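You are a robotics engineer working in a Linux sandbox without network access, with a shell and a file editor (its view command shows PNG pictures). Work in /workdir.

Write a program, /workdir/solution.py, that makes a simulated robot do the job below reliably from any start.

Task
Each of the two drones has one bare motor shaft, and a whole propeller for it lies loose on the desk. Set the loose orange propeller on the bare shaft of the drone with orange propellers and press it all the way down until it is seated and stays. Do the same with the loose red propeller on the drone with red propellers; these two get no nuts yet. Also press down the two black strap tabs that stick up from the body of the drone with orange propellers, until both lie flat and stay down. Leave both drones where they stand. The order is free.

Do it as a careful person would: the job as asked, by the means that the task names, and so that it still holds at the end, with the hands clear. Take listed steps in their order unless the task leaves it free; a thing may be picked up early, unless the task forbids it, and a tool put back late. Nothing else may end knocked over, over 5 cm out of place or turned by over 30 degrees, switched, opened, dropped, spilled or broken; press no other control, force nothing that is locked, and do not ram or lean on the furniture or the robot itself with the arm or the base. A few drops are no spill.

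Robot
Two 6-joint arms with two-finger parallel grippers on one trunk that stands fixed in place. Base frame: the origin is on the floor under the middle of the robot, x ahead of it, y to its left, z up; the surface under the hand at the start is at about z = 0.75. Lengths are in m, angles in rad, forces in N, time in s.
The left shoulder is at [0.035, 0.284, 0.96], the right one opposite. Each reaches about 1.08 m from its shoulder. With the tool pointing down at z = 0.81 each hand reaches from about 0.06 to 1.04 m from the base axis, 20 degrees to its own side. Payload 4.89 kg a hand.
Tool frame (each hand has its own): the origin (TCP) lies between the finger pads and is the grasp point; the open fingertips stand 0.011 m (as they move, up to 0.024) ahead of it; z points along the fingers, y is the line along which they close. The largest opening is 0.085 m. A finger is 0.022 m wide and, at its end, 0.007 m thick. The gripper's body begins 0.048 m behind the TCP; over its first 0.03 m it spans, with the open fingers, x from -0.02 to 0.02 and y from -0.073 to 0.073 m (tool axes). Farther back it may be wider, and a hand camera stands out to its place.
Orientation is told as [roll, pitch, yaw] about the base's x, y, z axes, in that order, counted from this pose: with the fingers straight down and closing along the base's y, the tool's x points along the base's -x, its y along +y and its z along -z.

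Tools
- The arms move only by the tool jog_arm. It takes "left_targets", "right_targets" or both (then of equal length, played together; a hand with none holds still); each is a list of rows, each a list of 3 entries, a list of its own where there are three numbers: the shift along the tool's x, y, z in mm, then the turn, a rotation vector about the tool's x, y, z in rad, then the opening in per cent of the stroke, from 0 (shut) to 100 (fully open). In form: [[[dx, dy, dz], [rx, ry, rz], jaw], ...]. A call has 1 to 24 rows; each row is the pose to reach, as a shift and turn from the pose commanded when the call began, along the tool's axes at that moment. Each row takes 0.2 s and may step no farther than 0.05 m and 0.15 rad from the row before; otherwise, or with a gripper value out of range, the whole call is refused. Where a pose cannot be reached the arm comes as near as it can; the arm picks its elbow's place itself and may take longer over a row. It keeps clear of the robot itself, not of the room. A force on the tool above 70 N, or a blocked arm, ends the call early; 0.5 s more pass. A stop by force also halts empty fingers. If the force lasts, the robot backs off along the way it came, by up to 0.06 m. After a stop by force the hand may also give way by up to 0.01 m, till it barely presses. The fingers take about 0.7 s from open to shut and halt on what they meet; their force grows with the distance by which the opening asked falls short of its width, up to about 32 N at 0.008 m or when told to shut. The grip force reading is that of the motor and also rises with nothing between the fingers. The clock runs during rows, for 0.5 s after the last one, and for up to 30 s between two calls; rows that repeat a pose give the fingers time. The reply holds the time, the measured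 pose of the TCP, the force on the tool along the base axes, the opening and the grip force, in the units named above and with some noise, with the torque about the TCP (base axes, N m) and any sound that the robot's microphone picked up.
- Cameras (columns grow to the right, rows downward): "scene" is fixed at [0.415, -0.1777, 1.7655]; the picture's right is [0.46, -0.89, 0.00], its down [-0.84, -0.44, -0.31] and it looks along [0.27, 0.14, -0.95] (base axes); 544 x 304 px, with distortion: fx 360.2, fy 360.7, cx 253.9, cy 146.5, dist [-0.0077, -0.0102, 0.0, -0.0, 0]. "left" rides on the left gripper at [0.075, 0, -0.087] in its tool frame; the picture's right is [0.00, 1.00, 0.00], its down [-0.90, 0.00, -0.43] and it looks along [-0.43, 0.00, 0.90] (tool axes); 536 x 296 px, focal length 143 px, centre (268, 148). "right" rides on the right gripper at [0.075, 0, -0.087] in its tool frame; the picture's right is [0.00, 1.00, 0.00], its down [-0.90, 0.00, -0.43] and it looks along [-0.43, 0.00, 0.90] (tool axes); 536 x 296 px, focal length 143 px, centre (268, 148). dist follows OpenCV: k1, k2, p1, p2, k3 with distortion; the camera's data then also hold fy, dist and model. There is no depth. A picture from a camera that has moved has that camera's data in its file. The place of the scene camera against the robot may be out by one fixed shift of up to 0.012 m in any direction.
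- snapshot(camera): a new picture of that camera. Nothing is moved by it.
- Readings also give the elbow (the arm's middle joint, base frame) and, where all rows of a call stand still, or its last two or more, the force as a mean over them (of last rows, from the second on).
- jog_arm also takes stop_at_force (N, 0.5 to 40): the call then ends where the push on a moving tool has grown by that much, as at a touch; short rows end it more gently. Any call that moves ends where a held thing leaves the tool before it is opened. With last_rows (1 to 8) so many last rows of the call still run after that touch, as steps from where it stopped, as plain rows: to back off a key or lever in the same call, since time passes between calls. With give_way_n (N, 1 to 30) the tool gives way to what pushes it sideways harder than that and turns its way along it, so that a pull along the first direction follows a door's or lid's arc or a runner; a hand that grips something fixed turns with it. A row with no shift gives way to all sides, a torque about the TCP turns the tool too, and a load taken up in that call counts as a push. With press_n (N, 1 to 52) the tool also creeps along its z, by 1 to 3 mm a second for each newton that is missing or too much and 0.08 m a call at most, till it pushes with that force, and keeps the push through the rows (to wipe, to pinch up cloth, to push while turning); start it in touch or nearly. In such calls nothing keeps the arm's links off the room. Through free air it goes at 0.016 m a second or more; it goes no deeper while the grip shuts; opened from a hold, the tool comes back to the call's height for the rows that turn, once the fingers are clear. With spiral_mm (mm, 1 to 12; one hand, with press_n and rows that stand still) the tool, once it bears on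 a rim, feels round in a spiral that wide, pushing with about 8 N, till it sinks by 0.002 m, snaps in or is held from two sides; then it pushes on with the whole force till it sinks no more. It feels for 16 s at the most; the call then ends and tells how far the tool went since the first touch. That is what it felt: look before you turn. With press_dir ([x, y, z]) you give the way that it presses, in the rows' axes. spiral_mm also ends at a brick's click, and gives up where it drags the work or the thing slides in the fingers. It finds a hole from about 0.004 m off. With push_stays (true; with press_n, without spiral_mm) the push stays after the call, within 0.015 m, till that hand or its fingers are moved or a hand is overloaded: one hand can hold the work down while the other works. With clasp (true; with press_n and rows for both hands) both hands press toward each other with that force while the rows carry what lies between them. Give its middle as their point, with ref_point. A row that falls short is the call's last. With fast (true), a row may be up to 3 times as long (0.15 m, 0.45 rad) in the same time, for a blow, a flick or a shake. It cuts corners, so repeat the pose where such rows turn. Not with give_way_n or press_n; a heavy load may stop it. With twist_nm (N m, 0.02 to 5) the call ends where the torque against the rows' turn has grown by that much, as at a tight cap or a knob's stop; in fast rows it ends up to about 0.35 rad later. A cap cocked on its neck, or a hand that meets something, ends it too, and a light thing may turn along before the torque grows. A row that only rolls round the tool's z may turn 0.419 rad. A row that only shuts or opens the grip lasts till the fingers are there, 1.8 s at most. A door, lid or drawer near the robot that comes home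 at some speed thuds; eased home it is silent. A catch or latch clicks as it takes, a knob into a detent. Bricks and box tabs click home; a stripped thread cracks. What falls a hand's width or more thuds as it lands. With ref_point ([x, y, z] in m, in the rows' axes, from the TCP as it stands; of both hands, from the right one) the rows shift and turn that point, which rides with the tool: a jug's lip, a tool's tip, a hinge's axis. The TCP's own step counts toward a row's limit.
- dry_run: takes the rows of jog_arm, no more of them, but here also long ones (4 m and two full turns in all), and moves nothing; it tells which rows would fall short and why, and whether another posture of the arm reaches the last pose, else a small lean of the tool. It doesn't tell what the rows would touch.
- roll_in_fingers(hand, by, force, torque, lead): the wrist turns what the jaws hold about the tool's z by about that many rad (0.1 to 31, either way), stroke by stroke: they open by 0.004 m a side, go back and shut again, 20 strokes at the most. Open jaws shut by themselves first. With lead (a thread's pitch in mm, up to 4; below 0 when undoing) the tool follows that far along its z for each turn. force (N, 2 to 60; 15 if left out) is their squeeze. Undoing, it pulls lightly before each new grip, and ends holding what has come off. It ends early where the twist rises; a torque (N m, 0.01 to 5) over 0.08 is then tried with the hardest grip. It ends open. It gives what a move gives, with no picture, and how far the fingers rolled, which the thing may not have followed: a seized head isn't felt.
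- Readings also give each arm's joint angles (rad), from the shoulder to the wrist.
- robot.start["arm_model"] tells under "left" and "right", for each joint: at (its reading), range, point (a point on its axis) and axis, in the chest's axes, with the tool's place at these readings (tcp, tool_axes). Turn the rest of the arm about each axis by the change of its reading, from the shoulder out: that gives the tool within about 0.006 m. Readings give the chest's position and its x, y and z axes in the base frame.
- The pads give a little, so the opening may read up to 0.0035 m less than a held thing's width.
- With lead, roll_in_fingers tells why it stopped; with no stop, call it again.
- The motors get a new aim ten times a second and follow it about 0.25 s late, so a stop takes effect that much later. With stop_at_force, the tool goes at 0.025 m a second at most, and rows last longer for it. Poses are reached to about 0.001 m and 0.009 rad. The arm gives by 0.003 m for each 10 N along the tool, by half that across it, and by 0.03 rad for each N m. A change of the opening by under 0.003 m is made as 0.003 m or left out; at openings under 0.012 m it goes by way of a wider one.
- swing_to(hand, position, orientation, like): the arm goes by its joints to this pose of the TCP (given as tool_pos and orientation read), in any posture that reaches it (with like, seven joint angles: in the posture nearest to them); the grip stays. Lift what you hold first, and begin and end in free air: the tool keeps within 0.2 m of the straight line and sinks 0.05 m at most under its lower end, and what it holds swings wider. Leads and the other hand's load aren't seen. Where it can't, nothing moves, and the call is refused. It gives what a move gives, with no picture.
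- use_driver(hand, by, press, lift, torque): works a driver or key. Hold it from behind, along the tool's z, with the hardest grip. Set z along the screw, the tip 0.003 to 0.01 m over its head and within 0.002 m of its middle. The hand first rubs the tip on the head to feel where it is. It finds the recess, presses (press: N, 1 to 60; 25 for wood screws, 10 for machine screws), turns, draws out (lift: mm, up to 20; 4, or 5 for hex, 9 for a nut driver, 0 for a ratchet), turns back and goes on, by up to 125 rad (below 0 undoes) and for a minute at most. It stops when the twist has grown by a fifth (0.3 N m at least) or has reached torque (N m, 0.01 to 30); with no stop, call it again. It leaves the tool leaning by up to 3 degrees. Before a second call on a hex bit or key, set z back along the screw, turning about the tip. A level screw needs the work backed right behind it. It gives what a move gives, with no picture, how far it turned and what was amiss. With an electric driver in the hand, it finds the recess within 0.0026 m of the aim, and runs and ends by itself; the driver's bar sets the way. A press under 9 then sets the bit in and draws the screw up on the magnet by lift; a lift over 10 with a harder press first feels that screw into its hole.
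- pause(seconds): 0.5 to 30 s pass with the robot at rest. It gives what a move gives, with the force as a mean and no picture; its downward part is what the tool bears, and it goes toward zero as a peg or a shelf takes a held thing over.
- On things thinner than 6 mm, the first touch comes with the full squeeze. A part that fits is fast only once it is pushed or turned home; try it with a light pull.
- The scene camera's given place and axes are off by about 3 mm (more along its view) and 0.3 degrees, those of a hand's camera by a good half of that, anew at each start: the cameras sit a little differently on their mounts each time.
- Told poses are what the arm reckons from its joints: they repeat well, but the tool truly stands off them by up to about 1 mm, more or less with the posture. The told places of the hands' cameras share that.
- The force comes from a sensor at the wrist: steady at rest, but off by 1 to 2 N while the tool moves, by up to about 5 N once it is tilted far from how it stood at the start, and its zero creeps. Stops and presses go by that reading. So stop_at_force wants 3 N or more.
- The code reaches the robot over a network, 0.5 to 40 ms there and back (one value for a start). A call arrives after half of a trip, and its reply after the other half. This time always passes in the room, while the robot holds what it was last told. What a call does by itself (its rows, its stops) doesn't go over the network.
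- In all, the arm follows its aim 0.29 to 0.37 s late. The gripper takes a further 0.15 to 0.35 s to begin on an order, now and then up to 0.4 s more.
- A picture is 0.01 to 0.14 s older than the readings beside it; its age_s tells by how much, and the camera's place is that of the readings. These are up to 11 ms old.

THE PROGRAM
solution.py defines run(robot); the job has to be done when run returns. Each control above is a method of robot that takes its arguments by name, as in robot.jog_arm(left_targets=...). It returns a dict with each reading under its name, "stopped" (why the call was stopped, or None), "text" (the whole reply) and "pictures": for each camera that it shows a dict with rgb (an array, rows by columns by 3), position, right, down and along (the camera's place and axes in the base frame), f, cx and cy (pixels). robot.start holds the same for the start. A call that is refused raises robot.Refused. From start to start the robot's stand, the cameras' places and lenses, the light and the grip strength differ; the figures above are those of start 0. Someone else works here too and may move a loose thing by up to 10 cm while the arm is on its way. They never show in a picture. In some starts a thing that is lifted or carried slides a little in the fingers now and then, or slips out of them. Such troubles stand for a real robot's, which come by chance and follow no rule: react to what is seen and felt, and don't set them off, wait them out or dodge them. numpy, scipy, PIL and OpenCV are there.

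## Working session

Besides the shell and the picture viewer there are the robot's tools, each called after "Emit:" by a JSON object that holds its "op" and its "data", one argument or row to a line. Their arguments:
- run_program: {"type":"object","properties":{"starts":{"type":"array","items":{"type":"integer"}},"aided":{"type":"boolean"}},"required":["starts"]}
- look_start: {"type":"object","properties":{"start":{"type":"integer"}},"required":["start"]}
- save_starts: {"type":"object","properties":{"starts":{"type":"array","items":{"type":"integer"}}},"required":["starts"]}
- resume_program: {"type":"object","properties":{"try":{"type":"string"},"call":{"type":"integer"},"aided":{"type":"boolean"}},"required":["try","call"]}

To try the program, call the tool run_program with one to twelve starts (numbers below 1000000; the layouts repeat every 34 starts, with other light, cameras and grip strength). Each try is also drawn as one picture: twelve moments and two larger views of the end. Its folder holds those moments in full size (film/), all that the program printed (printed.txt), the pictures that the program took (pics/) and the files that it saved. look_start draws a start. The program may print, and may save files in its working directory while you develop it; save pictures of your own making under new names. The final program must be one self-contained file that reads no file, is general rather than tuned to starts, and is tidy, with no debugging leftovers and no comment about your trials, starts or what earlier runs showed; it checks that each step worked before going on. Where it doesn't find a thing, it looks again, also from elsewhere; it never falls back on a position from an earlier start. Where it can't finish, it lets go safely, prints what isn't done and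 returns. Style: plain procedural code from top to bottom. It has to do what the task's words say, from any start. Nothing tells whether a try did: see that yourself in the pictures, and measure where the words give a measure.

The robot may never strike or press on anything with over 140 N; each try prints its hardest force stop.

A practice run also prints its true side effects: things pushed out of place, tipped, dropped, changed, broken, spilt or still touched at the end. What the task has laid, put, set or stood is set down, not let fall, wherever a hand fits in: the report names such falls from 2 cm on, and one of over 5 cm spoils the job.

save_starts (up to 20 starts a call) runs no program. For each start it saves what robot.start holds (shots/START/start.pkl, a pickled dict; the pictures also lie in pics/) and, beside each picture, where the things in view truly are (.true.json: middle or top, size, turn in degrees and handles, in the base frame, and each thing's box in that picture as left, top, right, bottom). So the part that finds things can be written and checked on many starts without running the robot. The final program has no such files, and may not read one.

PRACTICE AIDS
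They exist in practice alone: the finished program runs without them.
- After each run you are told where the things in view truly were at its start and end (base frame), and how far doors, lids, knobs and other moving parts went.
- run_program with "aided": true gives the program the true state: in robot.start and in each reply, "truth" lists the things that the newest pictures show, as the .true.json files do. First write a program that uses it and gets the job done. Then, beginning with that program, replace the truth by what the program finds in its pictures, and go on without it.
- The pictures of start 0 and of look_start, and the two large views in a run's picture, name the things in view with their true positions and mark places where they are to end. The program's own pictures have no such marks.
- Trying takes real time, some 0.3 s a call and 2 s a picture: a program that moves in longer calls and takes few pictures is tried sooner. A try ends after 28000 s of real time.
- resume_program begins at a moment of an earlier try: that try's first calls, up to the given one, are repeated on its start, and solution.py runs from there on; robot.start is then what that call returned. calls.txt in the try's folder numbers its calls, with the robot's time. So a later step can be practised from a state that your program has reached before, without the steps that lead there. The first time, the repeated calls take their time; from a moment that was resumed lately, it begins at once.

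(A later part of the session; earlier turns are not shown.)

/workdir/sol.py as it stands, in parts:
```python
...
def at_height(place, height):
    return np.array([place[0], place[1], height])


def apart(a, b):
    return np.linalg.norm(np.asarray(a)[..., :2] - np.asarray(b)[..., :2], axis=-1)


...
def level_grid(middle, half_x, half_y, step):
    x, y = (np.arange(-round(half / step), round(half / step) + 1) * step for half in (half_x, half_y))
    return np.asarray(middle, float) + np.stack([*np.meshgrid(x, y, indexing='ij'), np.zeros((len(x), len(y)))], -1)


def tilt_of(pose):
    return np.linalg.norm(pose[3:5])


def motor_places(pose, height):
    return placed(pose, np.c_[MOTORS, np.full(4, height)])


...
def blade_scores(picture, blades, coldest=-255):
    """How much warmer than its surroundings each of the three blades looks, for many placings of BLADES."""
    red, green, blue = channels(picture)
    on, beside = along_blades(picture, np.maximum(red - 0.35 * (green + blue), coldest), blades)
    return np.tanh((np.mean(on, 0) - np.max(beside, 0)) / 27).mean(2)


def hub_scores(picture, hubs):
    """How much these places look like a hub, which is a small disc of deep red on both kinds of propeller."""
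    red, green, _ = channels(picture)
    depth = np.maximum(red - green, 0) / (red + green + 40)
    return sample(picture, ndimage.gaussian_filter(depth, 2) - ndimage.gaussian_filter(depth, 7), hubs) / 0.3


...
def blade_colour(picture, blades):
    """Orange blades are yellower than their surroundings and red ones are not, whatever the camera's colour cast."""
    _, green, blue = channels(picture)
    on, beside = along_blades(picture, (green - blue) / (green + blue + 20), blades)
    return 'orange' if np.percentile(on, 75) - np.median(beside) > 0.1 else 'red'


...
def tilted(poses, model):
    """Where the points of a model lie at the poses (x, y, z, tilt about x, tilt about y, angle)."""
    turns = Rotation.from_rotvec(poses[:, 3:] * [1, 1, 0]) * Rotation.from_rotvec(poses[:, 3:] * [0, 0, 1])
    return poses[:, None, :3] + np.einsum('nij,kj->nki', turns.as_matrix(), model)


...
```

```bash
cd /workdir && cat > evtri.py <<'E'
import pickle,sys,numpy as np,json,time
from scipy import ndimage
from PIL import Image
import importlib; S=importlib.import_module('sol')
def load(p):
    d=json.load(open(p+'.json'))
    d={k:(np.array(v) if isinstance(v,list) else v) for k,v in d.items()}
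    d['rgb']=np.array(Image.open(p+'.png').convert('RGB'))
    return d
def variant(pictures, place, other_motors):
    grid = np.stack([S.level_grid(S.at_height(place, height), 0.08, 0.08, 0.002) for height in np.arange(S.LOOSE_HEIGHT, S.STRAP_TOP + 0.01, 0.003)])
    likeness = np.median([S.hub_scores(picture, grid) for picture in pictures], 0)
    peaks = likeness == ndimage.maximum_filter(likeness, (1, 7, 7))
    peaks &= S.apart(grid[..., None, :], other_motors).min(-1) > 0.04
    hubs = grid[peaks][np.argsort(-likeness[peaks])[:60]]
    dice = np.random.default_rng(0)
    poses = np.c_[np.repeat(hubs, 700, 0), dice.uniform(-1.05, 1.05, (700 * len(hubs), 3))]
    for scale in np.geomspace(1, 0.1, 8):
        blades = S.tilted(poses, S.BLADES)
        h=np.sort([S.hub_scores(p,poses[:,:3]) for p in pictures],0)[1:].mean(0)
        scores = 0.4*h+np.mean([0.6 * S.blade_scores(picture, blades, 12).mean(1) for picture in pictures], 0)
        best = poses[np.argsort(-scores)[:200]]
        changes = dice.normal(size=(20 * len(best), 6)) * [0.0015, 0.0015, 0.003, 0.15, 0.15, 0.1]
        poses = np.r_[best, np.repeat(best, 20, 0) + scale * changes]
    return best[0], scores.max()
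def others(t):
    ms=[]
    for side,(p,s) in t['drones'].items():
        m=S.motor_places(p,S.MOUNTED_HEIGHT)
        if side==(t['colour']=='red'): m=np.delete(m,0 if False else int(t.get('bare',{}).get(side,np.argmin(s))),0)
        ms.append(m)
    return np.concatenate(ms)
if __name__=='__main__':
    T=pickle.load(open('triples.pkl','rb')); seen=set(); res=[]
    part=int(sys.argv[1])
    sel=[]
    for t in T:
        sc=float(t['line'].split()[-2])
        key=(t['run'],tuple(np.round(t['place'][:2]/0.01)),round(sc/0.03))
        if key in seen or t['colour'] is None: continue
        seen.add(key)
        if sc<0.64: sel.append(t)
    for t in sel[part::2]:
        pics=[load(p) for p in t['pics']]
        pose,score=variant(pics,t['place'],others(t))
        cols=[S.blade_colour(p,S.tilted(pose[None],S.BLADES)) for p in pics].count(t['colour'])
        tr=t['truth'].get(t['colour']=='red')
        print(t['run'][5:],t['pics'][0].split('/')[-1],t['colour'],t['line'][9:],'| new',np.round(pose[:3],3),round(np.degrees(S.tilt_of(pose))),round(score,2),cols,'| true',None if tr is None else (np.round(tr[0],3),tr[2]),flush=True)
E
(python evtri.py 0 > ev0.txt &  python evtri.py 1 > ev1.txt; wait); cat ev0.txt ev1.txt | sort
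```

```text
043_start1 416_left red [0.69  0.247 0.764] 25 0.53 3 | new [0.69  0.247 0.764] 26 0.54 3 | true None
043_start1 422_left red [0.687 0.244 0.766] 16 0.48 3 | new [0.687 0.244 0.767] 16 0.54 3 | true None
043_start1 430_left red [0.692 0.245 0.765] 25 0.55 3 | new [0.692 0.245 0.768] 21 0.6 3 | true None
043_start1 451_left red [0.705 0.242 0.773] 29 0.55 3 | new [0.706 0.242 0.774] 30 0.65 3 | true None
043_start1 469_left red [0.704 0.236 0.769] 16 0.59 3 | new [0.704 0.236 0.769] 17 0.6 3 | true None
045_start24 099_right orange [ 0.765 -0.243  0.788] 84 0.43 1 | new [ 0.766 -0.243  0.787] 84 0.45 3 | true None
051_start36 213_right orange [ 0.722 -0.251  0.756] 80 0.47 0 | new [ 0.728 -0.208  0.763] 9 0.78 3 | true None
064_start1 052_left orange [0.816 0.105 0.789] 67 0.36 0 | new [0.815 0.097 0.813] 73 0.4 0 | true (array([ 0.682, -0.145,  0.785]), 29.0)
064_start1 218_left orange [0.817 0.106 0.79 ] 67 0.37 0 | new [ 0.836 -0.047  0.789] 64 0.43 1 | true (array([ 0.692, -0.159,  0.785]), 29.0)
064_start1 280_left orange [0.816 0.104 0.793] 67 0.38 0 | new [ 0.836 -0.045  0.79 ] 64 0.44 2 | true (array([ 0.692, -0.159,  0.784]), 28.0)
064_start1 367_left red [0.69  0.244 0.766] 21 0.46 3 | new [0.69  0.244 0.767] 21 0.53 3 | true (array([0.692, 0.233, 0.763]), 11.0)
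064_start1 375_left red [0.692 0.243 0.769] 23 0.6 3 | new [0.693 0.241 0.775] 64 0.64 3 | true (array([0.692, 0.233, 0.763]), 11.0)
064_start1 435_left red [0.681 0.273 0.755] 81 0.4 3 | new [0.696 0.232 0.761] 21 0.72 3 | true (array([0.703, 0.223, 0.763]), 14.0)
064_start1 465_left red [0.682 0.273 0.756] 83 0.42 3 | new [0.7   0.233 0.762] 18 0.72 3 | true (array([0.706, 0.224, 0.764]), 15.0)
064_start1 577_left red [0.705 0.238 0.781] 31 0.6 3 | new [0.705 0.237 0.783] 32 0.63 3 | true (array([0.705, 0.229, 0.769]), 27.0)
064_start1 629_left red [0.691 0.226 0.757] 12 0.63 3 | new [0.691 0.226 0.758] 13 0.67 3 | true (array([0.692, 0.215, 0.759]), 0.0)
064_start1 659_left red [0.689 0.226 0.762] 8 0.63 3 | new [0.689 0.226 0.761] 6 0.66 3 | true (array([0.692, 0.215, 0.759]), 0.0)
064_start2 050_right orange [0.872 0.058 0.773] 70 0.51 0 | new [ 0.771 -0.14   0.818] 63 0.4 3 | true (array([ 0.729, -0.189,  0.782]), 26.0)
064_start2 152_right orange [ 0.728 -0.206  0.769] 58 0.43 1 | new [ 0.65  -0.224  0.754] 40 0.45 0 | true (array([ 0.729, -0.232,  0.759]), 0.0)
064_start2 247_right orange [ 0.71  -0.158  0.76 ] 90 0.42 2 | new [ 0.688 -0.142  0.749] 92 0.43 3 | true (array([ 0.73 , -0.191,  0.759]), 0.0)
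064_start2 394_left red [0.732 0.166 0.76 ] 18 0.58 3 | new [0.733 0.166 0.761] 15 0.62 3 | true (array([0.738, 0.154, 0.759]), 0.0)
064_start2 476_left red [0.735 0.166 0.76 ] 13 0.62 3 | new [0.735 0.166 0.759] 11 0.66 3 | true (array([0.737, 0.154, 0.759]), 0.0)
064_start2 592_left red [ 0.848 -0.036  0.817] 79 0.31 1 | new [0.695 0.033 0.797] 76 0.32 3 | true (array([0.791, 0.204, 0.764]), 15.0)
064_start2 598_left red [0.786 0.214 0.762] 23 0.6 3 | new [0.786 0.214 0.763] 24 0.61 3 | true (array([0.791, 0.204, 0.764]), 15.0)
064_start2 624_left red [0.785 0.212 0.753] 27 0.6 3 | new [0.785 0.212 0.753] 26 0.6 3 | true (array([0.79 , 0.203, 0.763]), 13.0)
064_start52 049_right orange [0.879 0.06  0.765] 69 0.52 0 | new [ 0.755 -0.105  0.769] 80 0.41 3 | true (array([ 0.733, -0.196,  0.785]), 30.0)
064_start52 173_right orange [ 0.691 -0.181  0.754] 93 0.45 3 | new [ 0.691 -0.181  0.755] 86 0.46 3 | true (array([ 0.712, -0.212,  0.759]), 1.0)
064_start52 318_right orange [ 0.654 -0.222  0.749] 38 0.44 2 | new [ 0.758 -0.141  0.758] 83 0.48 3 | true (array([ 0.719, -0.228,  0.759]), 1.0)
064_start52 502_left red [0.751 0.197 0.77 ] 8 0.6 3 | new [0.751 0.197 0.769] 8 0.62 3 | true (array([0.752, 0.186, 0.764]), 10.0)
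064_start52 652_left red [0.733 0.209 0.766] 3 0.63 3 | new [0.733 0.209 0.764] 5 0.65 3 | true (array([0.732, 0.197, 0.759]), 0.0)
064_start52 758_left red [0.744 0.199 0.763] 11 0.57 3 | new [0.743 0.199 0.765] 9 0.64 3 | true (array([0.745, 0.187, 0.762]), 11.0)
065_start1 053_left orange [0.82  0.1   0.777] 61 0.36 0 | new [0.814 0.097 0.814] 73 0.4 0 | true (array([ 0.683, -0.146,  0.786]), 30.0)
065_start1 223_left orange [0.819 0.106 0.783] 66 0.38 0 | new [ 0.833 -0.046  0.795] 62 0.42 2 | true (array([ 0.675, -0.131,  0.772]), 30.0)
065_start1 375_left red [0.692 0.242 0.769] 21 0.52 3 | new [0.691 0.242 0.763] 13 0.54 3 | true (array([0.694, 0.231, 0.764]), 11.0)
065_start1 381_left red [0.691 0.242 0.76 ] 15 0.46 3 | new [0.691 0.241 0.766] 20 0.52 3 | true (array([0.694, 0.231, 0.764]), 11.0)
065_start1 389_left red [0.692 0.242 0.766] 16 0.53 3 | new [0.693 0.24  0.773] 67 0.57 3 | true (array([0.694, 0.231, 0.764]), 11.0)
065_start1 453_left red [0.691 0.226 0.756] 29 0.6 3 | new [0.691 0.226 0.755] 29 0.63 3 | true (array([0.691, 0.216, 0.759]), 9.0)
065_start1 484_left red [0.686 0.24  0.759] 5 0.62 3 | new [0.685 0.24  0.76 ] 6 0.65 3 | true (array([0.684, 0.229, 0.759]), 0.0)
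065_start1 641_left red [0.686 0.232 0.759] 5 0.61 3 | new [0.686 0.232 0.759] 6 0.65 3 | true (array([0.686, 0.221, 0.759]), 0.0)
065_start2 051_right orange [0.764 0.048 0.771] 70 0.54 0 | new [ 0.767 -0.139  0.816] 75 0.4 3 | true (array([ 0.728, -0.188,  0.782]), 32.0)
065_start2 083_right orange [0.764 0.05  0.767] 68 0.48 0 | new [ 0.768 -0.137  0.806] 78 0.4 3 | true (array([ 0.73 , -0.186,  0.78 ]), 29.0)
065_start2 618_left red [0.837 0.155 0.819] 73 0.56 2 | new [0.837 0.154 0.819] 73 0.58 2 | true (array([0.759, 0.182, 0.763]), 27.0)
065_start2 649_left red [0.839 0.153 0.817] 80 0.6 2 | new [0.837 0.155 0.82 ] 74 0.6 2 | true (array([0.845, 0.141, 0.811]), 86.0)
065_start2 679_left red [0.837 0.155 0.82 ] 74 0.55 2 | new [0.839 0.157 0.826] 43 0.51 0 | true (array([0.845, 0.141, 0.811]), 86.0)
065_start2 833_left red [0.839 0.151 0.817] 79 0.57 2 | new [0.839 0.15  0.816] 81 0.6 2 | true (array([0.845, 0.139, 0.811]), 87.0)
065_start52 050_right orange [0.881 0.063 0.761] 68 0.53 0 | new [ 0.758 -0.103  0.788] 85 0.4 3 | true (array([ 0.727, -0.201,  0.785]), 30.0)
065_start52 119_right orange [0.877 0.06  0.769] 67 0.52 0 | new [ 0.784 -0.14   0.783] 52 0.43 3 | true (array([ 0.737, -0.182,  0.78 ]), 30.0)
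065_start52 173_right orange [0.876 0.056 0.77 ] 70 0.51 0 | new [ 0.773 -0.136  0.806] 76 0.38 3 | true (array([ 0.737, -0.183,  0.779]), 29.0)
065_start52 401_left red [0.745 0.215 0.784] 54 0.38 3 | new [0.743 0.2   0.778] 28 0.6 3 | true (array([0.742, 0.188, 0.763]), 12.0)
065_start52 407_left red [0.743 0.202 0.77 ] 20 0.5 3 | new [0.743 0.202 0.771] 19 0.57 3 | true (array([0.742, 0.188, 0.763]), 12.0)
065_start52 415_left red [0.742 0.2   0.766] 19 0.54 3 | new [0.741 0.2   0.78 ] 25 0.59 3 | true (array([0.742, 0.188, 0.763]), 12.0)
065_start52 546_left red [0.747 0.206 0.766] 9 0.63 3 | new [0.746 0.206 0.765] 9 0.66 3 | true (array([0.744, 0.195, 0.76 ]), 18.0)
068_start2 1109_left red [0.739 0.197 0.764] 11 0.43 3 | new [0.738 0.197 0.775] 19 0.51 3 | true (array([0.738, 0.186, 0.763]), 13.0)
068_start2 115_right orange [0.874 0.061 0.766] 70 0.52 0 | new [ 0.767 -0.136  0.799] 89 0.43 3 | true (array([ 0.741, -0.167,  0.77 ]), 32.0)
068_start2 1162_left red [0.743 0.208 0.779] 50 0.39 3 | new [0.737 0.197 0.77 ] 17 0.52 3 | true (array([0.738, 0.186, 0.763]), 13.0)
068_start2 1286_left red [0.742 0.195 0.782] 31 0.53 3 | new [0.739 0.196 0.774] 27 0.6 3 | true (array([0.738, 0.186, 0.763]), 13.0)
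068_start2 1383_left red [0.74  0.199 0.765] 21 0.46 3 | new [0.738 0.197 0.773] 22 0.53 3 | true (array([0.738, 0.186, 0.763]), 13.0)
068_start2 1438_left red [0.745 0.21  0.771] 41 0.42 3 | new [0.736 0.196 0.78 ] 25 0.53 3 | true (array([0.738, 0.186, 0.763]), 13.0)
068_start2 1543_left red [0.744 0.127 0.761] 78 0.4 0 | new [0.736 0.196 0.78 ] 25 0.53 3 | true (array([0.738, 0.186, 0.763]), 13.0)
068_start2 1574_left red [0.74  0.107 0.776] 88 0.38 0 | new [0.742 0.108 0.772] 88 0.39 0 | true (array([0.738, 0.186, 0.763]), 13.0)
068_start2 247_right orange [0.872 0.059 0.773] 69 0.53 0 | new [ 0.773 -0.122  0.778] 80 0.35 3 | true (array([ 0.75 , -0.176,  0.776]), 29.0)
068_start2 553_left red [0.7   0.197 0.757] 11 0.6 3 | new [0.7   0.196 0.759] 7 0.63 3 | true (array([0.697, 0.185, 0.759]), 0.0)
068_start2 583_left red [0.735 0.178 0.759] 13 0.62 3 | new [0.735 0.178 0.759] 13 0.65 3 | true (array([0.746, 0.183, 0.759]), 0.0)
068_start2 665_left red [0.737 0.173 0.764] 41 0.56 3 | new [0.737 0.173 0.759] 36 0.58 3 | true (array([0.728, 0.181, 0.762]), 10.0)
068_start2 720_left red [0.738 0.198 0.764] 12 0.43 3 | new [0.737 0.198 0.774] 28 0.51 3 | true (array([0.738, 0.186, 0.763]), 13.0)
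068_start2 726_left red [0.741 0.199 0.763] 22 0.48 3 | new [0.738 0.197 0.773] 23 0.55 3 | true (array([0.738, 0.186, 0.763]), 13.0)
068_start2 735_left red [0.744 0.21  0.773] 37 0.4 3 | new [0.739 0.198 0.775] 24 0.54 3 | true (array([0.738, 0.186, 0.763]), 13.0)
068_start2 745_left red [0.739 0.197 0.764] 11 0.45 3 | new [0.739 0.197 0.776] 22 0.53 3 | true (array([0.738, 0.186, 0.763]), 13.0)
068_start2 755_left red [0.738 0.198 0.774] 29 0.46 3 | new [0.738 0.198 0.775] 30 0.54 3 | true (array([0.738, 0.186, 0.763]), 13.0)
068_start2 788_left red [0.763 0.115 0.802] 80 0.35 0 | new [0.741 0.195 0.778] 24 0.58 3 | true (array([0.738, 0.186, 0.763]), 13.0)
068_start2 856_left red [0.74  0.198 0.771] 28 0.45 3 | new [0.738 0.197 0.775] 21 0.54 3 | true (array([0.738, 0.186, 0.763]), 13.0)
068_start2 880_left red [0.74  0.199 0.766] 19 0.47 3 | new [0.738 0.197 0.775] 25 0.53 3 | true (array([0.738, 0.186, 0.763]), 13.0)
068_start2 921_left red [0.763 0.116 0.801] 79 0.36 0 | new [0.74  0.196 0.768] 22 0.59 3 | true (array([0.738, 0.186, 0.763]), 13.0)
068_start2 935_left red [0.738 0.198 0.769] 25 0.48 3 | new [0.739 0.197 0.776] 23 0.57 3 | true (array([0.738, 0.186, 0.763]), 13.0)
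068_start2 943_left red [0.74  0.199 0.761] 13 0.44 3 | new [0.736 0.196 0.779] 23 0.53 3 | true (array([0.738, 0.186, 0.763]), 13.0)
068_start2 962_left red [0.738 0.198 0.763] 12 0.47 3 | new [0.737 0.196 0.769] 17 0.54 3 | true (array([0.738, 0.186, 0.763]), 13.0)
068_start2 986_left red [0.738 0.197 0.773] 20 0.46 3 | new [0.737 0.197 0.773] 19 0.54 3 | true (array([0.738, 0.186, 0.763]), 13.0)
068_start3 050_right orange [ 0.862 -0.087  0.777] 66 0.46 3 | new [0.719 0.049 0.776] 67 0.51 0 | true (array([ 0.681, -0.198,  0.786]), 30.0)
068_start3 188_right orange [ 0.863 -0.088  0.774] 67 0.45 3 | new [0.826 0.066 0.796] 41 0.43 0 | true (array([ 0.676, -0.182,  0.777]), 26.0)
068_start3 341_right orange [ 0.604 -0.234  0.754] 31 0.48 3 | new [ 0.656 -0.247  0.766] 29 0.82 3 | true (array([ 0.666, -0.236,  0.762]), 17.0)
068_start3 507_right orange [ 0.625 -0.238  0.762] 28 0.57 3 | new [ 0.625 -0.237  0.762] 28 0.58 3 | true (array([ 0.617, -0.221,  0.758]), 5.0)
068_start3 534_right orange [ 0.627 -0.241  0.762] 11 0.62 3 | new [ 0.626 -0.241  0.762] 11 0.63 3 | true (array([ 0.617, -0.226,  0.759]), 5.0)
068_start3 559_right orange [ 0.63  -0.243  0.757] 11 0.6 3 | new [ 0.63  -0.242  0.757] 12 0.61 3 | true (array([ 0.621, -0.227,  0.757]), 3.0)
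068_start3 611_right orange [ 0.623 -0.249  0.757] 3 0.61 3 | new [ 0.622 -0.251  0.766] 7 0.62 3 | true (array([ 0.615, -0.235,  0.756]), 3.0)
068_start3 717_left red [0.691 0.172 0.752] 33 0.61 3 | new [0.691 0.172 0.75 ] 33 0.64 3 | true (array([0.69 , 0.164, 0.759]), 11.0)
068_start3 909_left red [0.695 0.203 0.761] 7 0.56 3 | new [0.694 0.203 0.761] 7 0.57 3 | true (array([0.691, 0.192, 0.761]), 7.0)
068_start52 049_right orange [0.879 0.062 0.765] 69 0.53 0 | new [ 0.758 -0.102  0.791] 84 0.4 3 | true (array([ 0.732, -0.197,  0.786]), 30.0)
068_start52 152_right orange [ 0.693 -0.169  0.763] 87 0.49 3 | new [ 0.718 -0.195  0.761] 9 0.77 3 | true (array([ 0.712, -0.21 ,  0.76 ]), 8.0)
068_start52 271_right orange [ 0.678 -0.204  0.755] 6 0.63 3 | new [ 0.678 -0.204  0.756] 7 0.64 3 | true (array([ 0.67 , -0.219,  0.756]), 5.0)
068_start52 325_right orange [ 0.668 -0.208  0.752] 7 0.63 3 | new [ 0.668 -0.208  0.752] 7 0.64 3 | true (array([ 0.662, -0.223,  0.755]), 6.0)
068_start52 356_right orange [0.765 0.049 0.762] 71 0.51 0 | new [ 0.759 -0.106  0.787] 84 0.4 3 | true (array([ 0.74 , -0.184,  0.78 ]), 24.0)
068_start52 509_left red [0.735 0.197 0.762] 3 0.63 3 | new [0.735 0.197 0.762] 4 0.66 3 | true (array([0.735, 0.186, 0.759]), 0.0)
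068_start52 623_left red [0.738 0.206 0.761] 3 0.6 3 | new [0.738 0.206 0.761] 2 0.61 3 | true (array([0.728, 0.211, 0.758]), 7.0)
```

```bash
cd /workdir && python - <<'E'
s=open('evtri.py').read()
s=s.replace("h=np.sort([S.hub_scores(p,poses[:,:3]) for p in pictures],0)[1:].mean(0)","h=np.mean([S.hub_scores(p,poses[:,:3]) for p in pictures],0)")
s=s.replace("return best[0], scores.max()","""b=best[:1]
    hs=np.array([S.hub_scores(p,b[:,:3])[0] for p in pictures]); bs=np.array([S.blade_scores(p,S.tilted(b,S.BLADES),12)[0] for p in pictures])
    global EXTRA; EXTRA='hub %s bl %s mean %.2f'%(np.round(hs,2),np.round(bs.mean(0),2),scores.max())
    return best[0], 0.4*np.sort(hs)[1:].mean()+0.6*bs.mean()""")
s=s.replace("'| true'","EXTRA,'| true'")
open('evtri2.py','w').write(s)
E
(python evtri2.py 0 > ev0.txt &  python evtri2.py 1 > ev1.txt; wait); cat ev0.txt ev1.txt | sort | sed 's/array//; s/_left//; s/_right//; s/orange/ora/' | cut -d' ' -f1-3,4- | sed 's/\[[^]]*\] [0-9]* [0-9.]* [0-9] | new/|/'
```

```text
043_start1 416 red | [0.69  0.247 0.765] 26 0.54 3 hub [0.52 0.41 0.51] bl [0.17 0.71 0.79] mean 0.53 | true None
043_start1 422 red | [0.687 0.244 0.765] 17 0.54 3 hub [0.67 0.35 0.05] bl [0.21 0.67 0.8 ] mean 0.48 | true None
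043_start1 430 red | [0.687 0.246 0.76 ] 2 0.58 3 hub [0.91 0.48 0.48] bl [0.35 0.57 0.59] mean 0.55 | true None
043_start1 451 red | [0.706 0.242 0.774] 30 0.65 3 hub [ 0.84 -0.04  0.52] bl [0.9  0.31 0.68] mean 0.55 | true None
043_start1 469 red | [0.704 0.236 0.769] 17 0.6 3 hub [0.49 0.55 0.52] bl [0.76 0.31 0.86] mean 0.59 | true None
045_start24 099 ora | [ 0.768 -0.243  0.778] 90 0.45 3 hub [0.47 0.32 0.34] bl [0.92 0.44 0.07] mean 0.44 | true None
051_start36 213 ora | [ 0.728 -0.206  0.759] 16 0.78 3 hub [0.47 0.5  0.02] bl [0.97 0.98 0.97] mean 0.72 | true None
064_start1 052 ora | [0.82  0.1   0.777] 61 0.38 0 hub [0.21 0.22 0.06] bl [0.49 0.48 0.53] mean 0.36 | true (([ 0.682, -0.145,  0.785]), 29.0)
064_start1 218 ora | [ 0.835 -0.047  0.793] 63 0.43 2 hub [ 0.07 -0.    0.26] bl [0.86 0.87 0.09] mean 0.41 | true (([ 0.692, -0.159,  0.785]), 29.0)
064_start1 280 ora | [ 0.836 -0.045  0.791] 64 0.44 2 hub [ 0.09 -0.    0.27] bl [0.9  0.89 0.05] mean 0.42 | true (([ 0.692, -0.159,  0.784]), 28.0)
064_start1 367 red | [0.69  0.244 0.767] 21 0.53 3 hub [0.66 0.36 0.05] bl [0.47 0.33 0.81] mean 0.46 | true (([0.692, 0.233, 0.763]), 11.0)
064_start1 375 red | [0.693 0.242 0.775] 65 0.64 3 hub [0.85 0.61 0.47] bl [0.33 0.84 0.57] mean 0.61 | true (([0.692, 0.233, 0.763]), 11.0)
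064_start1 435 red | [0.697 0.232 0.76 ] 20 0.72 3 hub [0.63 0.04 0.48] bl [0.84 0.9  0.74] mean 0.65 | true (([0.703, 0.223, 0.763]), 14.0)
064_start1 465 red | [0.7   0.232 0.761] 19 0.72 3 hub [0.65 0.03 0.47] bl [0.83 0.9  0.73] mean 0.65 | true (([0.706, 0.224, 0.764]), 15.0)
064_start1 577 red | [0.705 0.238 0.781] 30 0.62 3 hub [0.62 0.48 0.39] bl [0.81 0.37 0.83] mean 0.60 | true (([0.705, 0.229, 0.769]), 27.0)
064_start1 629 red | [0.69  0.226 0.758] 12 0.67 3 hub [0.19 0.42 0.44] bl [0.75 0.9  0.81] mean 0.63 | true (([0.692, 0.215, 0.759]), 0.0)
064_start1 659 red | [0.689 0.226 0.761] 7 0.66 3 hub [0.21 0.41 0.46] bl [0.87 0.8  0.78] mean 0.63 | true (([0.692, 0.215, 0.759]), 0.0)
064_start2 050 ora | [ 0.772 -0.122  0.778] 82 0.37 3 hub [0.18 0.22 0.13] bl [0.58 0.43 0.44] mean 0.36 | true (([ 0.729, -0.189,  0.782]), 26.0)
064_start2 152 ora | [ 0.649 -0.224  0.752] 38 0.45 0 hub [0.38 0.3  0.19] bl [ 0.87 -0.03  0.76] mean 0.43 | true (([ 0.729, -0.232,  0.759]), 0.0)
064_start2 247 ora | [ 0.693 -0.144  0.749] 88 0.42 3 hub [0.31 0.29 0.32] bl [ 0.93 -0.1   0.64] mean 0.42 | true (([ 0.73 , -0.191,  0.759]), 0.0)
064_start2 394 red | [0.733 0.166 0.76 ] 18 0.62 3 hub [0.26 0.53 0.53] bl [0.71 0.62 0.7 ] mean 0.58 | true (([0.738, 0.154, 0.759]), 0.0)
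064_start2 476 red | [0.735 0.167 0.759] 10 0.66 3 hub [0.24 0.51 0.48] bl [0.88 0.66 0.75] mean 0.62 | true (([0.737, 0.154, 0.759]), 0.0)
064_start2 592 red | [0.695 0.034 0.796] 75 0.32 3 hub [0.24 0.03 0.07] bl [ 0.58  0.84 -0.13] mean 0.30 | true (([0.791, 0.204, 0.764]), 15.0)
064_start2 598 red | [0.786 0.214 0.762] 24 0.61 3 hub [0.72 0.6  0.68] bl [0.2  0.8  0.67] mean 0.60 | true (([0.791, 0.204, 0.764]), 15.0)
064_start2 624 red | [0.786 0.212 0.752] 26 0.6 3 hub [0.63 0.61 0.61] bl [0.43 0.88 0.44] mean 0.60 | true (([0.79 , 0.203, 0.763]), 13.0)
064_start52 049 ora | [ 0.757 -0.105  0.762] 81 0.38 3 hub [0.36 0.34 0.24] bl [0.4  0.   0.81] mean 0.37 | true (([ 0.733, -0.196,  0.785]), 30.0)
064_start52 173 ora | [ 0.69  -0.181  0.754] 88 0.47 3 hub [0.4  0.42 0.27] bl [0.67 0.47 0.36] mean 0.45 | true (([ 0.712, -0.212,  0.759]), 1.0)
064_start52 318 ora | [ 0.757 -0.142  0.76 ] 84 0.48 3 hub [0.26 0.24 0.28] bl [0.37 0.76 0.74] mean 0.48 | true (([ 0.719, -0.228,  0.759]), 1.0)
064_start52 502 red | [0.751 0.197 0.769] 8 0.62 3 hub [0.49 0.6  0.61] bl [0.64 0.35 0.89] mean 0.60 | true (([0.752, 0.186, 0.764]), 10.0)
064_start52 652 red | [0.733 0.209 0.766] 5 0.65 3 hub [0.28 0.33 0.47] bl [0.88 0.76 0.8 ] mean 0.63 | true (([0.732, 0.197, 0.759]), 0.0)
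064_start52 758 red | [0.744 0.199 0.763] 12 0.63 3 hub [0.72 0.39 0.1 ] bl [0.77 0.39 0.89] mean 0.57 | true (([0.745, 0.187, 0.762]), 11.0)
065_start1 053 ora | [0.822 0.112 0.798] 47 0.4 0 hub [0.2  0.24 0.04] bl [0.53 0.35 0.68] mean 0.37 | true (([ 0.683, -0.146,  0.786]), 30.0)
065_start1 223 ora | [ 0.835 -0.044  0.794] 62 0.41 2 hub [0.05 0.   0.22] bl [0.91 0.85 0.04] mean 0.40 | true (([ 0.675, -0.131,  0.772]), 30.0)
065_start1 375 red | [0.692 0.242 0.769] 20 0.53 3 hub [0.56 0.44 0.49] bl [0.44 0.36 0.81] mean 0.52 | true (([0.694, 0.231, 0.764]), 11.0)
065_start1 381 red | [0.691 0.242 0.76 ] 15 0.51 3 hub [0.71 0.26 0.11] bl [0.35 0.42 0.81] mean 0.46 | true (([0.694, 0.231, 0.764]), 11.0)
065_start1 389 red | [0.691 0.242 0.766] 15 0.56 3 hub [0.82 0.47 0.54] bl [0.52 0.33 0.61] mean 0.53 | true (([0.694, 0.231, 0.764]), 11.0)
065_start1 453 red | [0.691 0.226 0.756] 29 0.63 3 hub [0.54 0.47 0.81] bl [0.53 0.42 0.84] mean 0.60 | true (([0.691, 0.216, 0.759]), 9.0)
065_start1 484 red | [0.685 0.24  0.759] 7 0.65 3 hub [0.19 0.37 0.48] bl [0.76 0.89 0.74] mean 0.62 | true (([0.684, 0.229, 0.759]), 0.0)
065_start1 641 red | [0.686 0.232 0.759] 5 0.65 3 hub [0.17 0.39 0.47] bl [0.71 0.92 0.75] mean 0.61 | true (([0.686, 0.221, 0.759]), 0.0)
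065_start2 051 ora | [ 0.771 -0.118  0.797] 57 0.36 3 hub [0.21 0.2  0.26] bl [0.83 0.37 0.12] mean 0.35 | true (([ 0.728, -0.188,  0.782]), 32.0)
065_start2 083 ora | [ 0.771 -0.118  0.801] 60 0.35 3 hub [0.18 0.2  0.3 ] bl [0.75 0.41 0.1 ] mean 0.34 | true (([ 0.73 , -0.186,  0.78 ]), 29.0)
065_start2 618 red | [0.839 0.154 0.817] 80 0.59 2 hub [0.7  0.83 0.68] bl [0.56 0.54 0.31] mean 0.58 | true (([0.759, 0.182, 0.763]), 27.0)
065_start2 649 red | [0.837 0.155 0.82 ] 74 0.61 2 hub [0.71 0.87 0.73] bl [0.42 0.61 0.4 ] mean 0.59 | true (([0.845, 0.141, 0.811]), 86.0)
065_start2 679 red | [0.839 0.153 0.817] 76 0.56 2 hub [0.73 0.8  0.66] bl [0.56 0.41 0.32] mean 0.55 | true (([0.845, 0.141, 0.811]), 86.0)
065_start2 833 red | [0.838 0.151 0.818] 73 0.59 2 hub [0.75 0.83 0.64] bl [0.39 0.64 0.34] mean 0.57 | true (([0.845, 0.139, 0.811]), 87.0)
065_start52 050 ora | [ 0.759 -0.103  0.788] 85 0.4 3 hub [0.32 0.38 0.17] bl [0.34 0.   0.93] mean 0.37 | true (([ 0.727, -0.201,  0.785]), 30.0)
065_start52 119 ora | [ 0.784 -0.142  0.779] 54 0.43 3 hub [0.35 0.26 0.26] bl [-0.1   0.67  0.96] mean 0.42 | true (([ 0.737, -0.182,  0.78 ]), 30.0)
065_start52 173 ora | [ 0.777 -0.116  0.806] 79 0.36 3 hub [0.2  0.22 0.3 ] bl [0.73 0.34 0.23] mean 0.35 | true (([ 0.737, -0.183,  0.779]), 29.0)
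065_start52 401 red | [0.742 0.2   0.778] 23 0.6 3 hub [ 0.58  0.52 -0.09] bl [0.39 0.62 0.89] mean 0.52 | true (([0.742, 0.188, 0.763]), 12.0)
065_start52 407 red | [0.743 0.202 0.77 ] 19 0.57 3 hub [0.71 0.39 0.07] bl [0.2  0.69 0.84] mean 0.50 | true (([0.742, 0.188, 0.763]), 12.0)
065_start52 415 red | [0.742 0.2   0.768] 14 0.58 3 hub [0.6  0.44 0.24] bl [0.3  0.65 0.89] mean 0.54 | true (([0.742, 0.188, 0.763]), 12.0)
065_start52 546 red | [0.747 0.206 0.765] 11 0.66 3 hub [0.83 0.47 0.59] bl [0.55 0.42 0.92] mean 0.63 | true (([0.744, 0.195, 0.76 ]), 18.0)
068_start2 1109 red | [0.737 0.197 0.769] 17 0.51 3 hub [0.57 0.51 0.03] bl [0.29 0.42 0.75] mean 0.44 | true (([0.738, 0.186, 0.763]), 13.0)
068_start2 115 ora | [ 0.774 -0.131  0.77 ] 77 0.42 3 hub [0.2  0.14 0.2 ] bl [0.43 0.58 0.7 ] mean 0.41 | true (([ 0.741, -0.167,  0.77 ]), 32.0)
068_start2 1162 red | [0.737 0.197 0.769] 17 0.53 3 hub [ 0.6   0.5  -0.03] bl [0.34 0.43 0.76] mean 0.45 | true (([0.738, 0.186, 0.763]), 13.0)
068_start2 1286 red | [0.739 0.195 0.775] 24 0.6 3 hub [0.72 0.7  0.54] bl [0.26 0.47 0.86] mean 0.58 | true (([0.738, 0.186, 0.763]), 13.0)
068_start2 1383 red | [0.74  0.199 0.766] 22 0.51 3 hub [0.73 0.44 0.18] bl [0.09 0.55 0.75] mean 0.46 | true (([0.738, 0.186, 0.763]), 13.0)
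068_start2 1438 red | [0.737 0.197 0.768] 23 0.52 3 hub [0.55 0.51 0.06] bl [0.33 0.46 0.76] mean 0.46 | true (([0.738, 0.186, 0.763]), 13.0)
068_start2 1543 red | [0.737 0.196 0.768] 16 0.52 3 hub [0.57 0.48 0.03] bl [0.36 0.41 0.8 ] mean 0.46 | true (([0.738, 0.186, 0.763]), 13.0)
068_start2 1574 red | [0.759 0.112 0.805] 79 0.37 0 hub [0.21 0.33 0.25] bl [0.4  0.   0.85] mean 0.36 | true (([0.738, 0.186, 0.763]), 13.0)
068_start2 247 ora | [ 0.753 -0.106  0.772] 84 0.36 3 hub [0.34 0.33 0.22] bl [ 0.35 -0.    0.77] mean 0.34 | true (([ 0.75 , -0.176,  0.776]), 29.0)
068_start2 553 red | [0.7   0.197 0.757] 12 0.63 3 hub [0.2  0.41 0.46] bl [0.74 0.85 0.71] mean 0.60 | true (([0.697, 0.185, 0.759]), 0.0)
068_start2 583 red | [0.735 0.178 0.759] 13 0.65 3 hub [0.25 0.48 0.49] bl [0.82 0.76 0.68] mean 0.62 | true (([0.746, 0.183, 0.759]), 0.0)
068_start2 665 red | [0.737 0.173 0.764] 41 0.58 3 hub [0.56 0.64 0.71] bl [ 0.84 -0.06  0.77] mean 0.57 | true (([0.728, 0.181, 0.762]), 10.0)
068_start2 720 red | [0.737 0.198 0.775] 28 0.51 3 hub [0.59 0.55 0.01] bl [0.24 0.47 0.73] mean 0.44 | true (([0.738, 0.186, 0.763]), 13.0)
068_start2 726 red | [0.738 0.197 0.774] 22 0.55 3 hub [0.71 0.48 0.02] bl [0.33 0.47 0.79] mean 0.48 | true (([0.738, 0.186, 0.763]), 13.0)
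068_start2 735 red | [0.739 0.198 0.775] 24 0.54 3 hub [ 0.6   0.57 -0.05] bl [0.23 0.55 0.75] mean 0.46 | true (([0.738, 0.186, 0.763]), 13.0)
068_start2 745 red | [0.738 0.196 0.769] 20 0.53 3 hub [ 0.6   0.51 -0.  ] bl [0.29 0.44 0.78] mean 0.45 | true (([0.738, 0.186, 0.763]), 13.0)
068_start2 755 red | [0.738 0.198 0.773] 29 0.54 3 hub [0.59 0.54 0.02] bl [0.21 0.57 0.77] mean 0.46 | true (([0.738, 0.186, 0.763]), 13.0)
068_start2 788 red | [0.74  0.196 0.774] 25 0.6 3 hub [0.68 0.69 0.54] bl [0.21 0.54 0.87] mean 0.58 | true (([0.738, 0.186, 0.763]), 13.0)
068_start2 856 red | [0.737 0.197 0.769] 19 0.53 3 hub [0.61 0.51 0.03] bl [0.3  0.46 0.77] mean 0.46 | true (([0.738, 0.186, 0.763]), 13.0)
068_start2 880 red | [0.74  0.199 0.766] 19 0.52 3 hub [0.68 0.44 0.18] bl [0.11 0.58 0.77] mean 0.47 | true (([0.738, 0.186, 0.763]), 13.0)
068_start2 921 red | [0.74  0.196 0.768] 22 0.59 3 hub [0.66 0.65 0.54] bl [0.31 0.47 0.86] mean 0.57 | true (([0.738, 0.186, 0.763]), 13.0)
068_start2 935 red | [0.738 0.197 0.776] 22 0.57 3 hub [ 0.58  0.62 -0.04] bl [0.28 0.6  0.78] mean 0.49 | true (([0.738, 0.186, 0.763]), 13.0)
068_start2 943 red | [0.737 0.198 0.769] 33 0.53 3 hub [0.54 0.52 0.05] bl [0.3  0.48 0.8 ] mean 0.46 | true (([0.738, 0.186, 0.763]), 13.0)
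068_start2 962 red | [0.738 0.197 0.763] 13 0.53 3 hub [0.58 0.46 0.05] bl [0.26 0.55 0.81] mean 0.47 | true (([0.738, 0.186, 0.763]), 13.0)
068_start2 986 red | [0.737 0.197 0.773] 20 0.54 3 hub [0.69 0.46 0.01] bl [0.32 0.43 0.79] mean 0.46 | true (([0.738, 0.186, 0.763]), 13.0)
068_start3 050 ora | [0.718 0.045 0.78 ] 68 0.49 0 hub [0.31 0.34 0.19] bl [0.55 0.73 0.53] mean 0.47 | true (([ 0.681, -0.198,  0.786]), 30.0)
068_start3 188 ora | [0.827 0.067 0.797] 46 0.44 0 hub [0.19 0.2  0.02] bl [0.79 0.2  0.79] mean 0.41 | true (([ 0.676, -0.182,  0.777]), 26.0)
068_start3 341 ora | [ 0.657 -0.248  0.764] 24 0.82 3 hub [-0.11  0.67  0.69] bl [0.88 0.93 0.95] mean 0.72 | true (([ 0.666, -0.236,  0.762]), 17.0)
068_start3 507 ora | [ 0.625 -0.237  0.762] 27 0.58 3 hub [0.45 0.49 0.51] bl [0.95 0.46 0.47] mean 0.57 | true (([ 0.617, -0.221,  0.758]), 5.0)
068_start3 534 ora | [ 0.626 -0.241  0.763] 13 0.63 3 hub [0.47 0.53 0.55] bl [0.96 0.56 0.58] mean 0.62 | true (([ 0.617, -0.226,  0.759]), 5.0)
068_start3 559 ora | [ 0.63  -0.243  0.756] 12 0.61 3 hub [0.38 0.48 0.47] bl [0.94 0.59 0.57] mean 0.60 | true (([ 0.621, -0.227,  0.757]), 3.0)
068_start3 611 ora | [ 0.622 -0.25   0.766] 7 0.62 3 hub [0.41 0.5  0.48] bl [0.96 0.59 0.57] mean 0.61 | true (([ 0.615, -0.235,  0.756]), 3.0)
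068_start3 717 red | [0.691 0.173 0.752] 33 0.64 3 hub [0.61 0.5  0.76] bl [0.65 0.29 0.87] mean 0.61 | true (([0.69 , 0.164, 0.759]), 11.0)
068_start3 909 red | [0.694 0.203 0.76 ] 8 0.56 3 hub [0.57 0.49 0.51] bl [0.15 0.72 0.87] mean 0.56 | true (([0.691, 0.192, 0.761]), 7.0)
068_start52 049 ora | [ 0.758 -0.103  0.782] 82 0.39 3 hub [0.33 0.37 0.18] bl [0.32 0.   0.92] mean 0.36 | true (([ 0.732, -0.197,  0.786]), 30.0)
068_start52 152 ora | [ 0.719 -0.194  0.758] 15 0.76 3 hub [0.44 0.47 0.05] bl [0.96 0.97 0.96] mean 0.71 | true (([ 0.712, -0.21 ,  0.76 ]), 8.0)
068_start52 271 ora | [ 0.678 -0.204  0.754] 6 0.64 3 hub [0.49 0.52 0.54] bl [0.95 0.67 0.51] mean 0.63 | true (([ 0.67 , -0.219,  0.756]), 5.0)
068_start52 325 ora | [ 0.668 -0.207  0.753] 10 0.63 3 hub [0.43 0.42 0.39] bl [0.93 0.65 0.74] mean 0.63 | true (([ 0.662, -0.223,  0.755]), 6.0)
068_start52 356 ora | [ 0.756 -0.109  0.765] 78 0.39 3 hub [0.38 0.42 0.21] bl [ 0.34 -0.03  0.86] mean 0.37 | true (([ 0.74 , -0.184,  0.78 ]), 24.0)
068_start52 509 red | [0.735 0.197 0.762] 3 0.66 3 hub [0.25 0.38 0.47] bl [0.92 0.66 0.86] mean 0.63 | true (([0.735, 0.186, 0.759]), 0.0)
068_start52 623 red | [0.738 0.206 0.76 ] 2 0.61 3 hub [0.62 0.59 0.5 ] bl [0.01 0.94 0.88] mean 0.60 | true (([0.728, 0.211, 0.758]), 7.0)
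```

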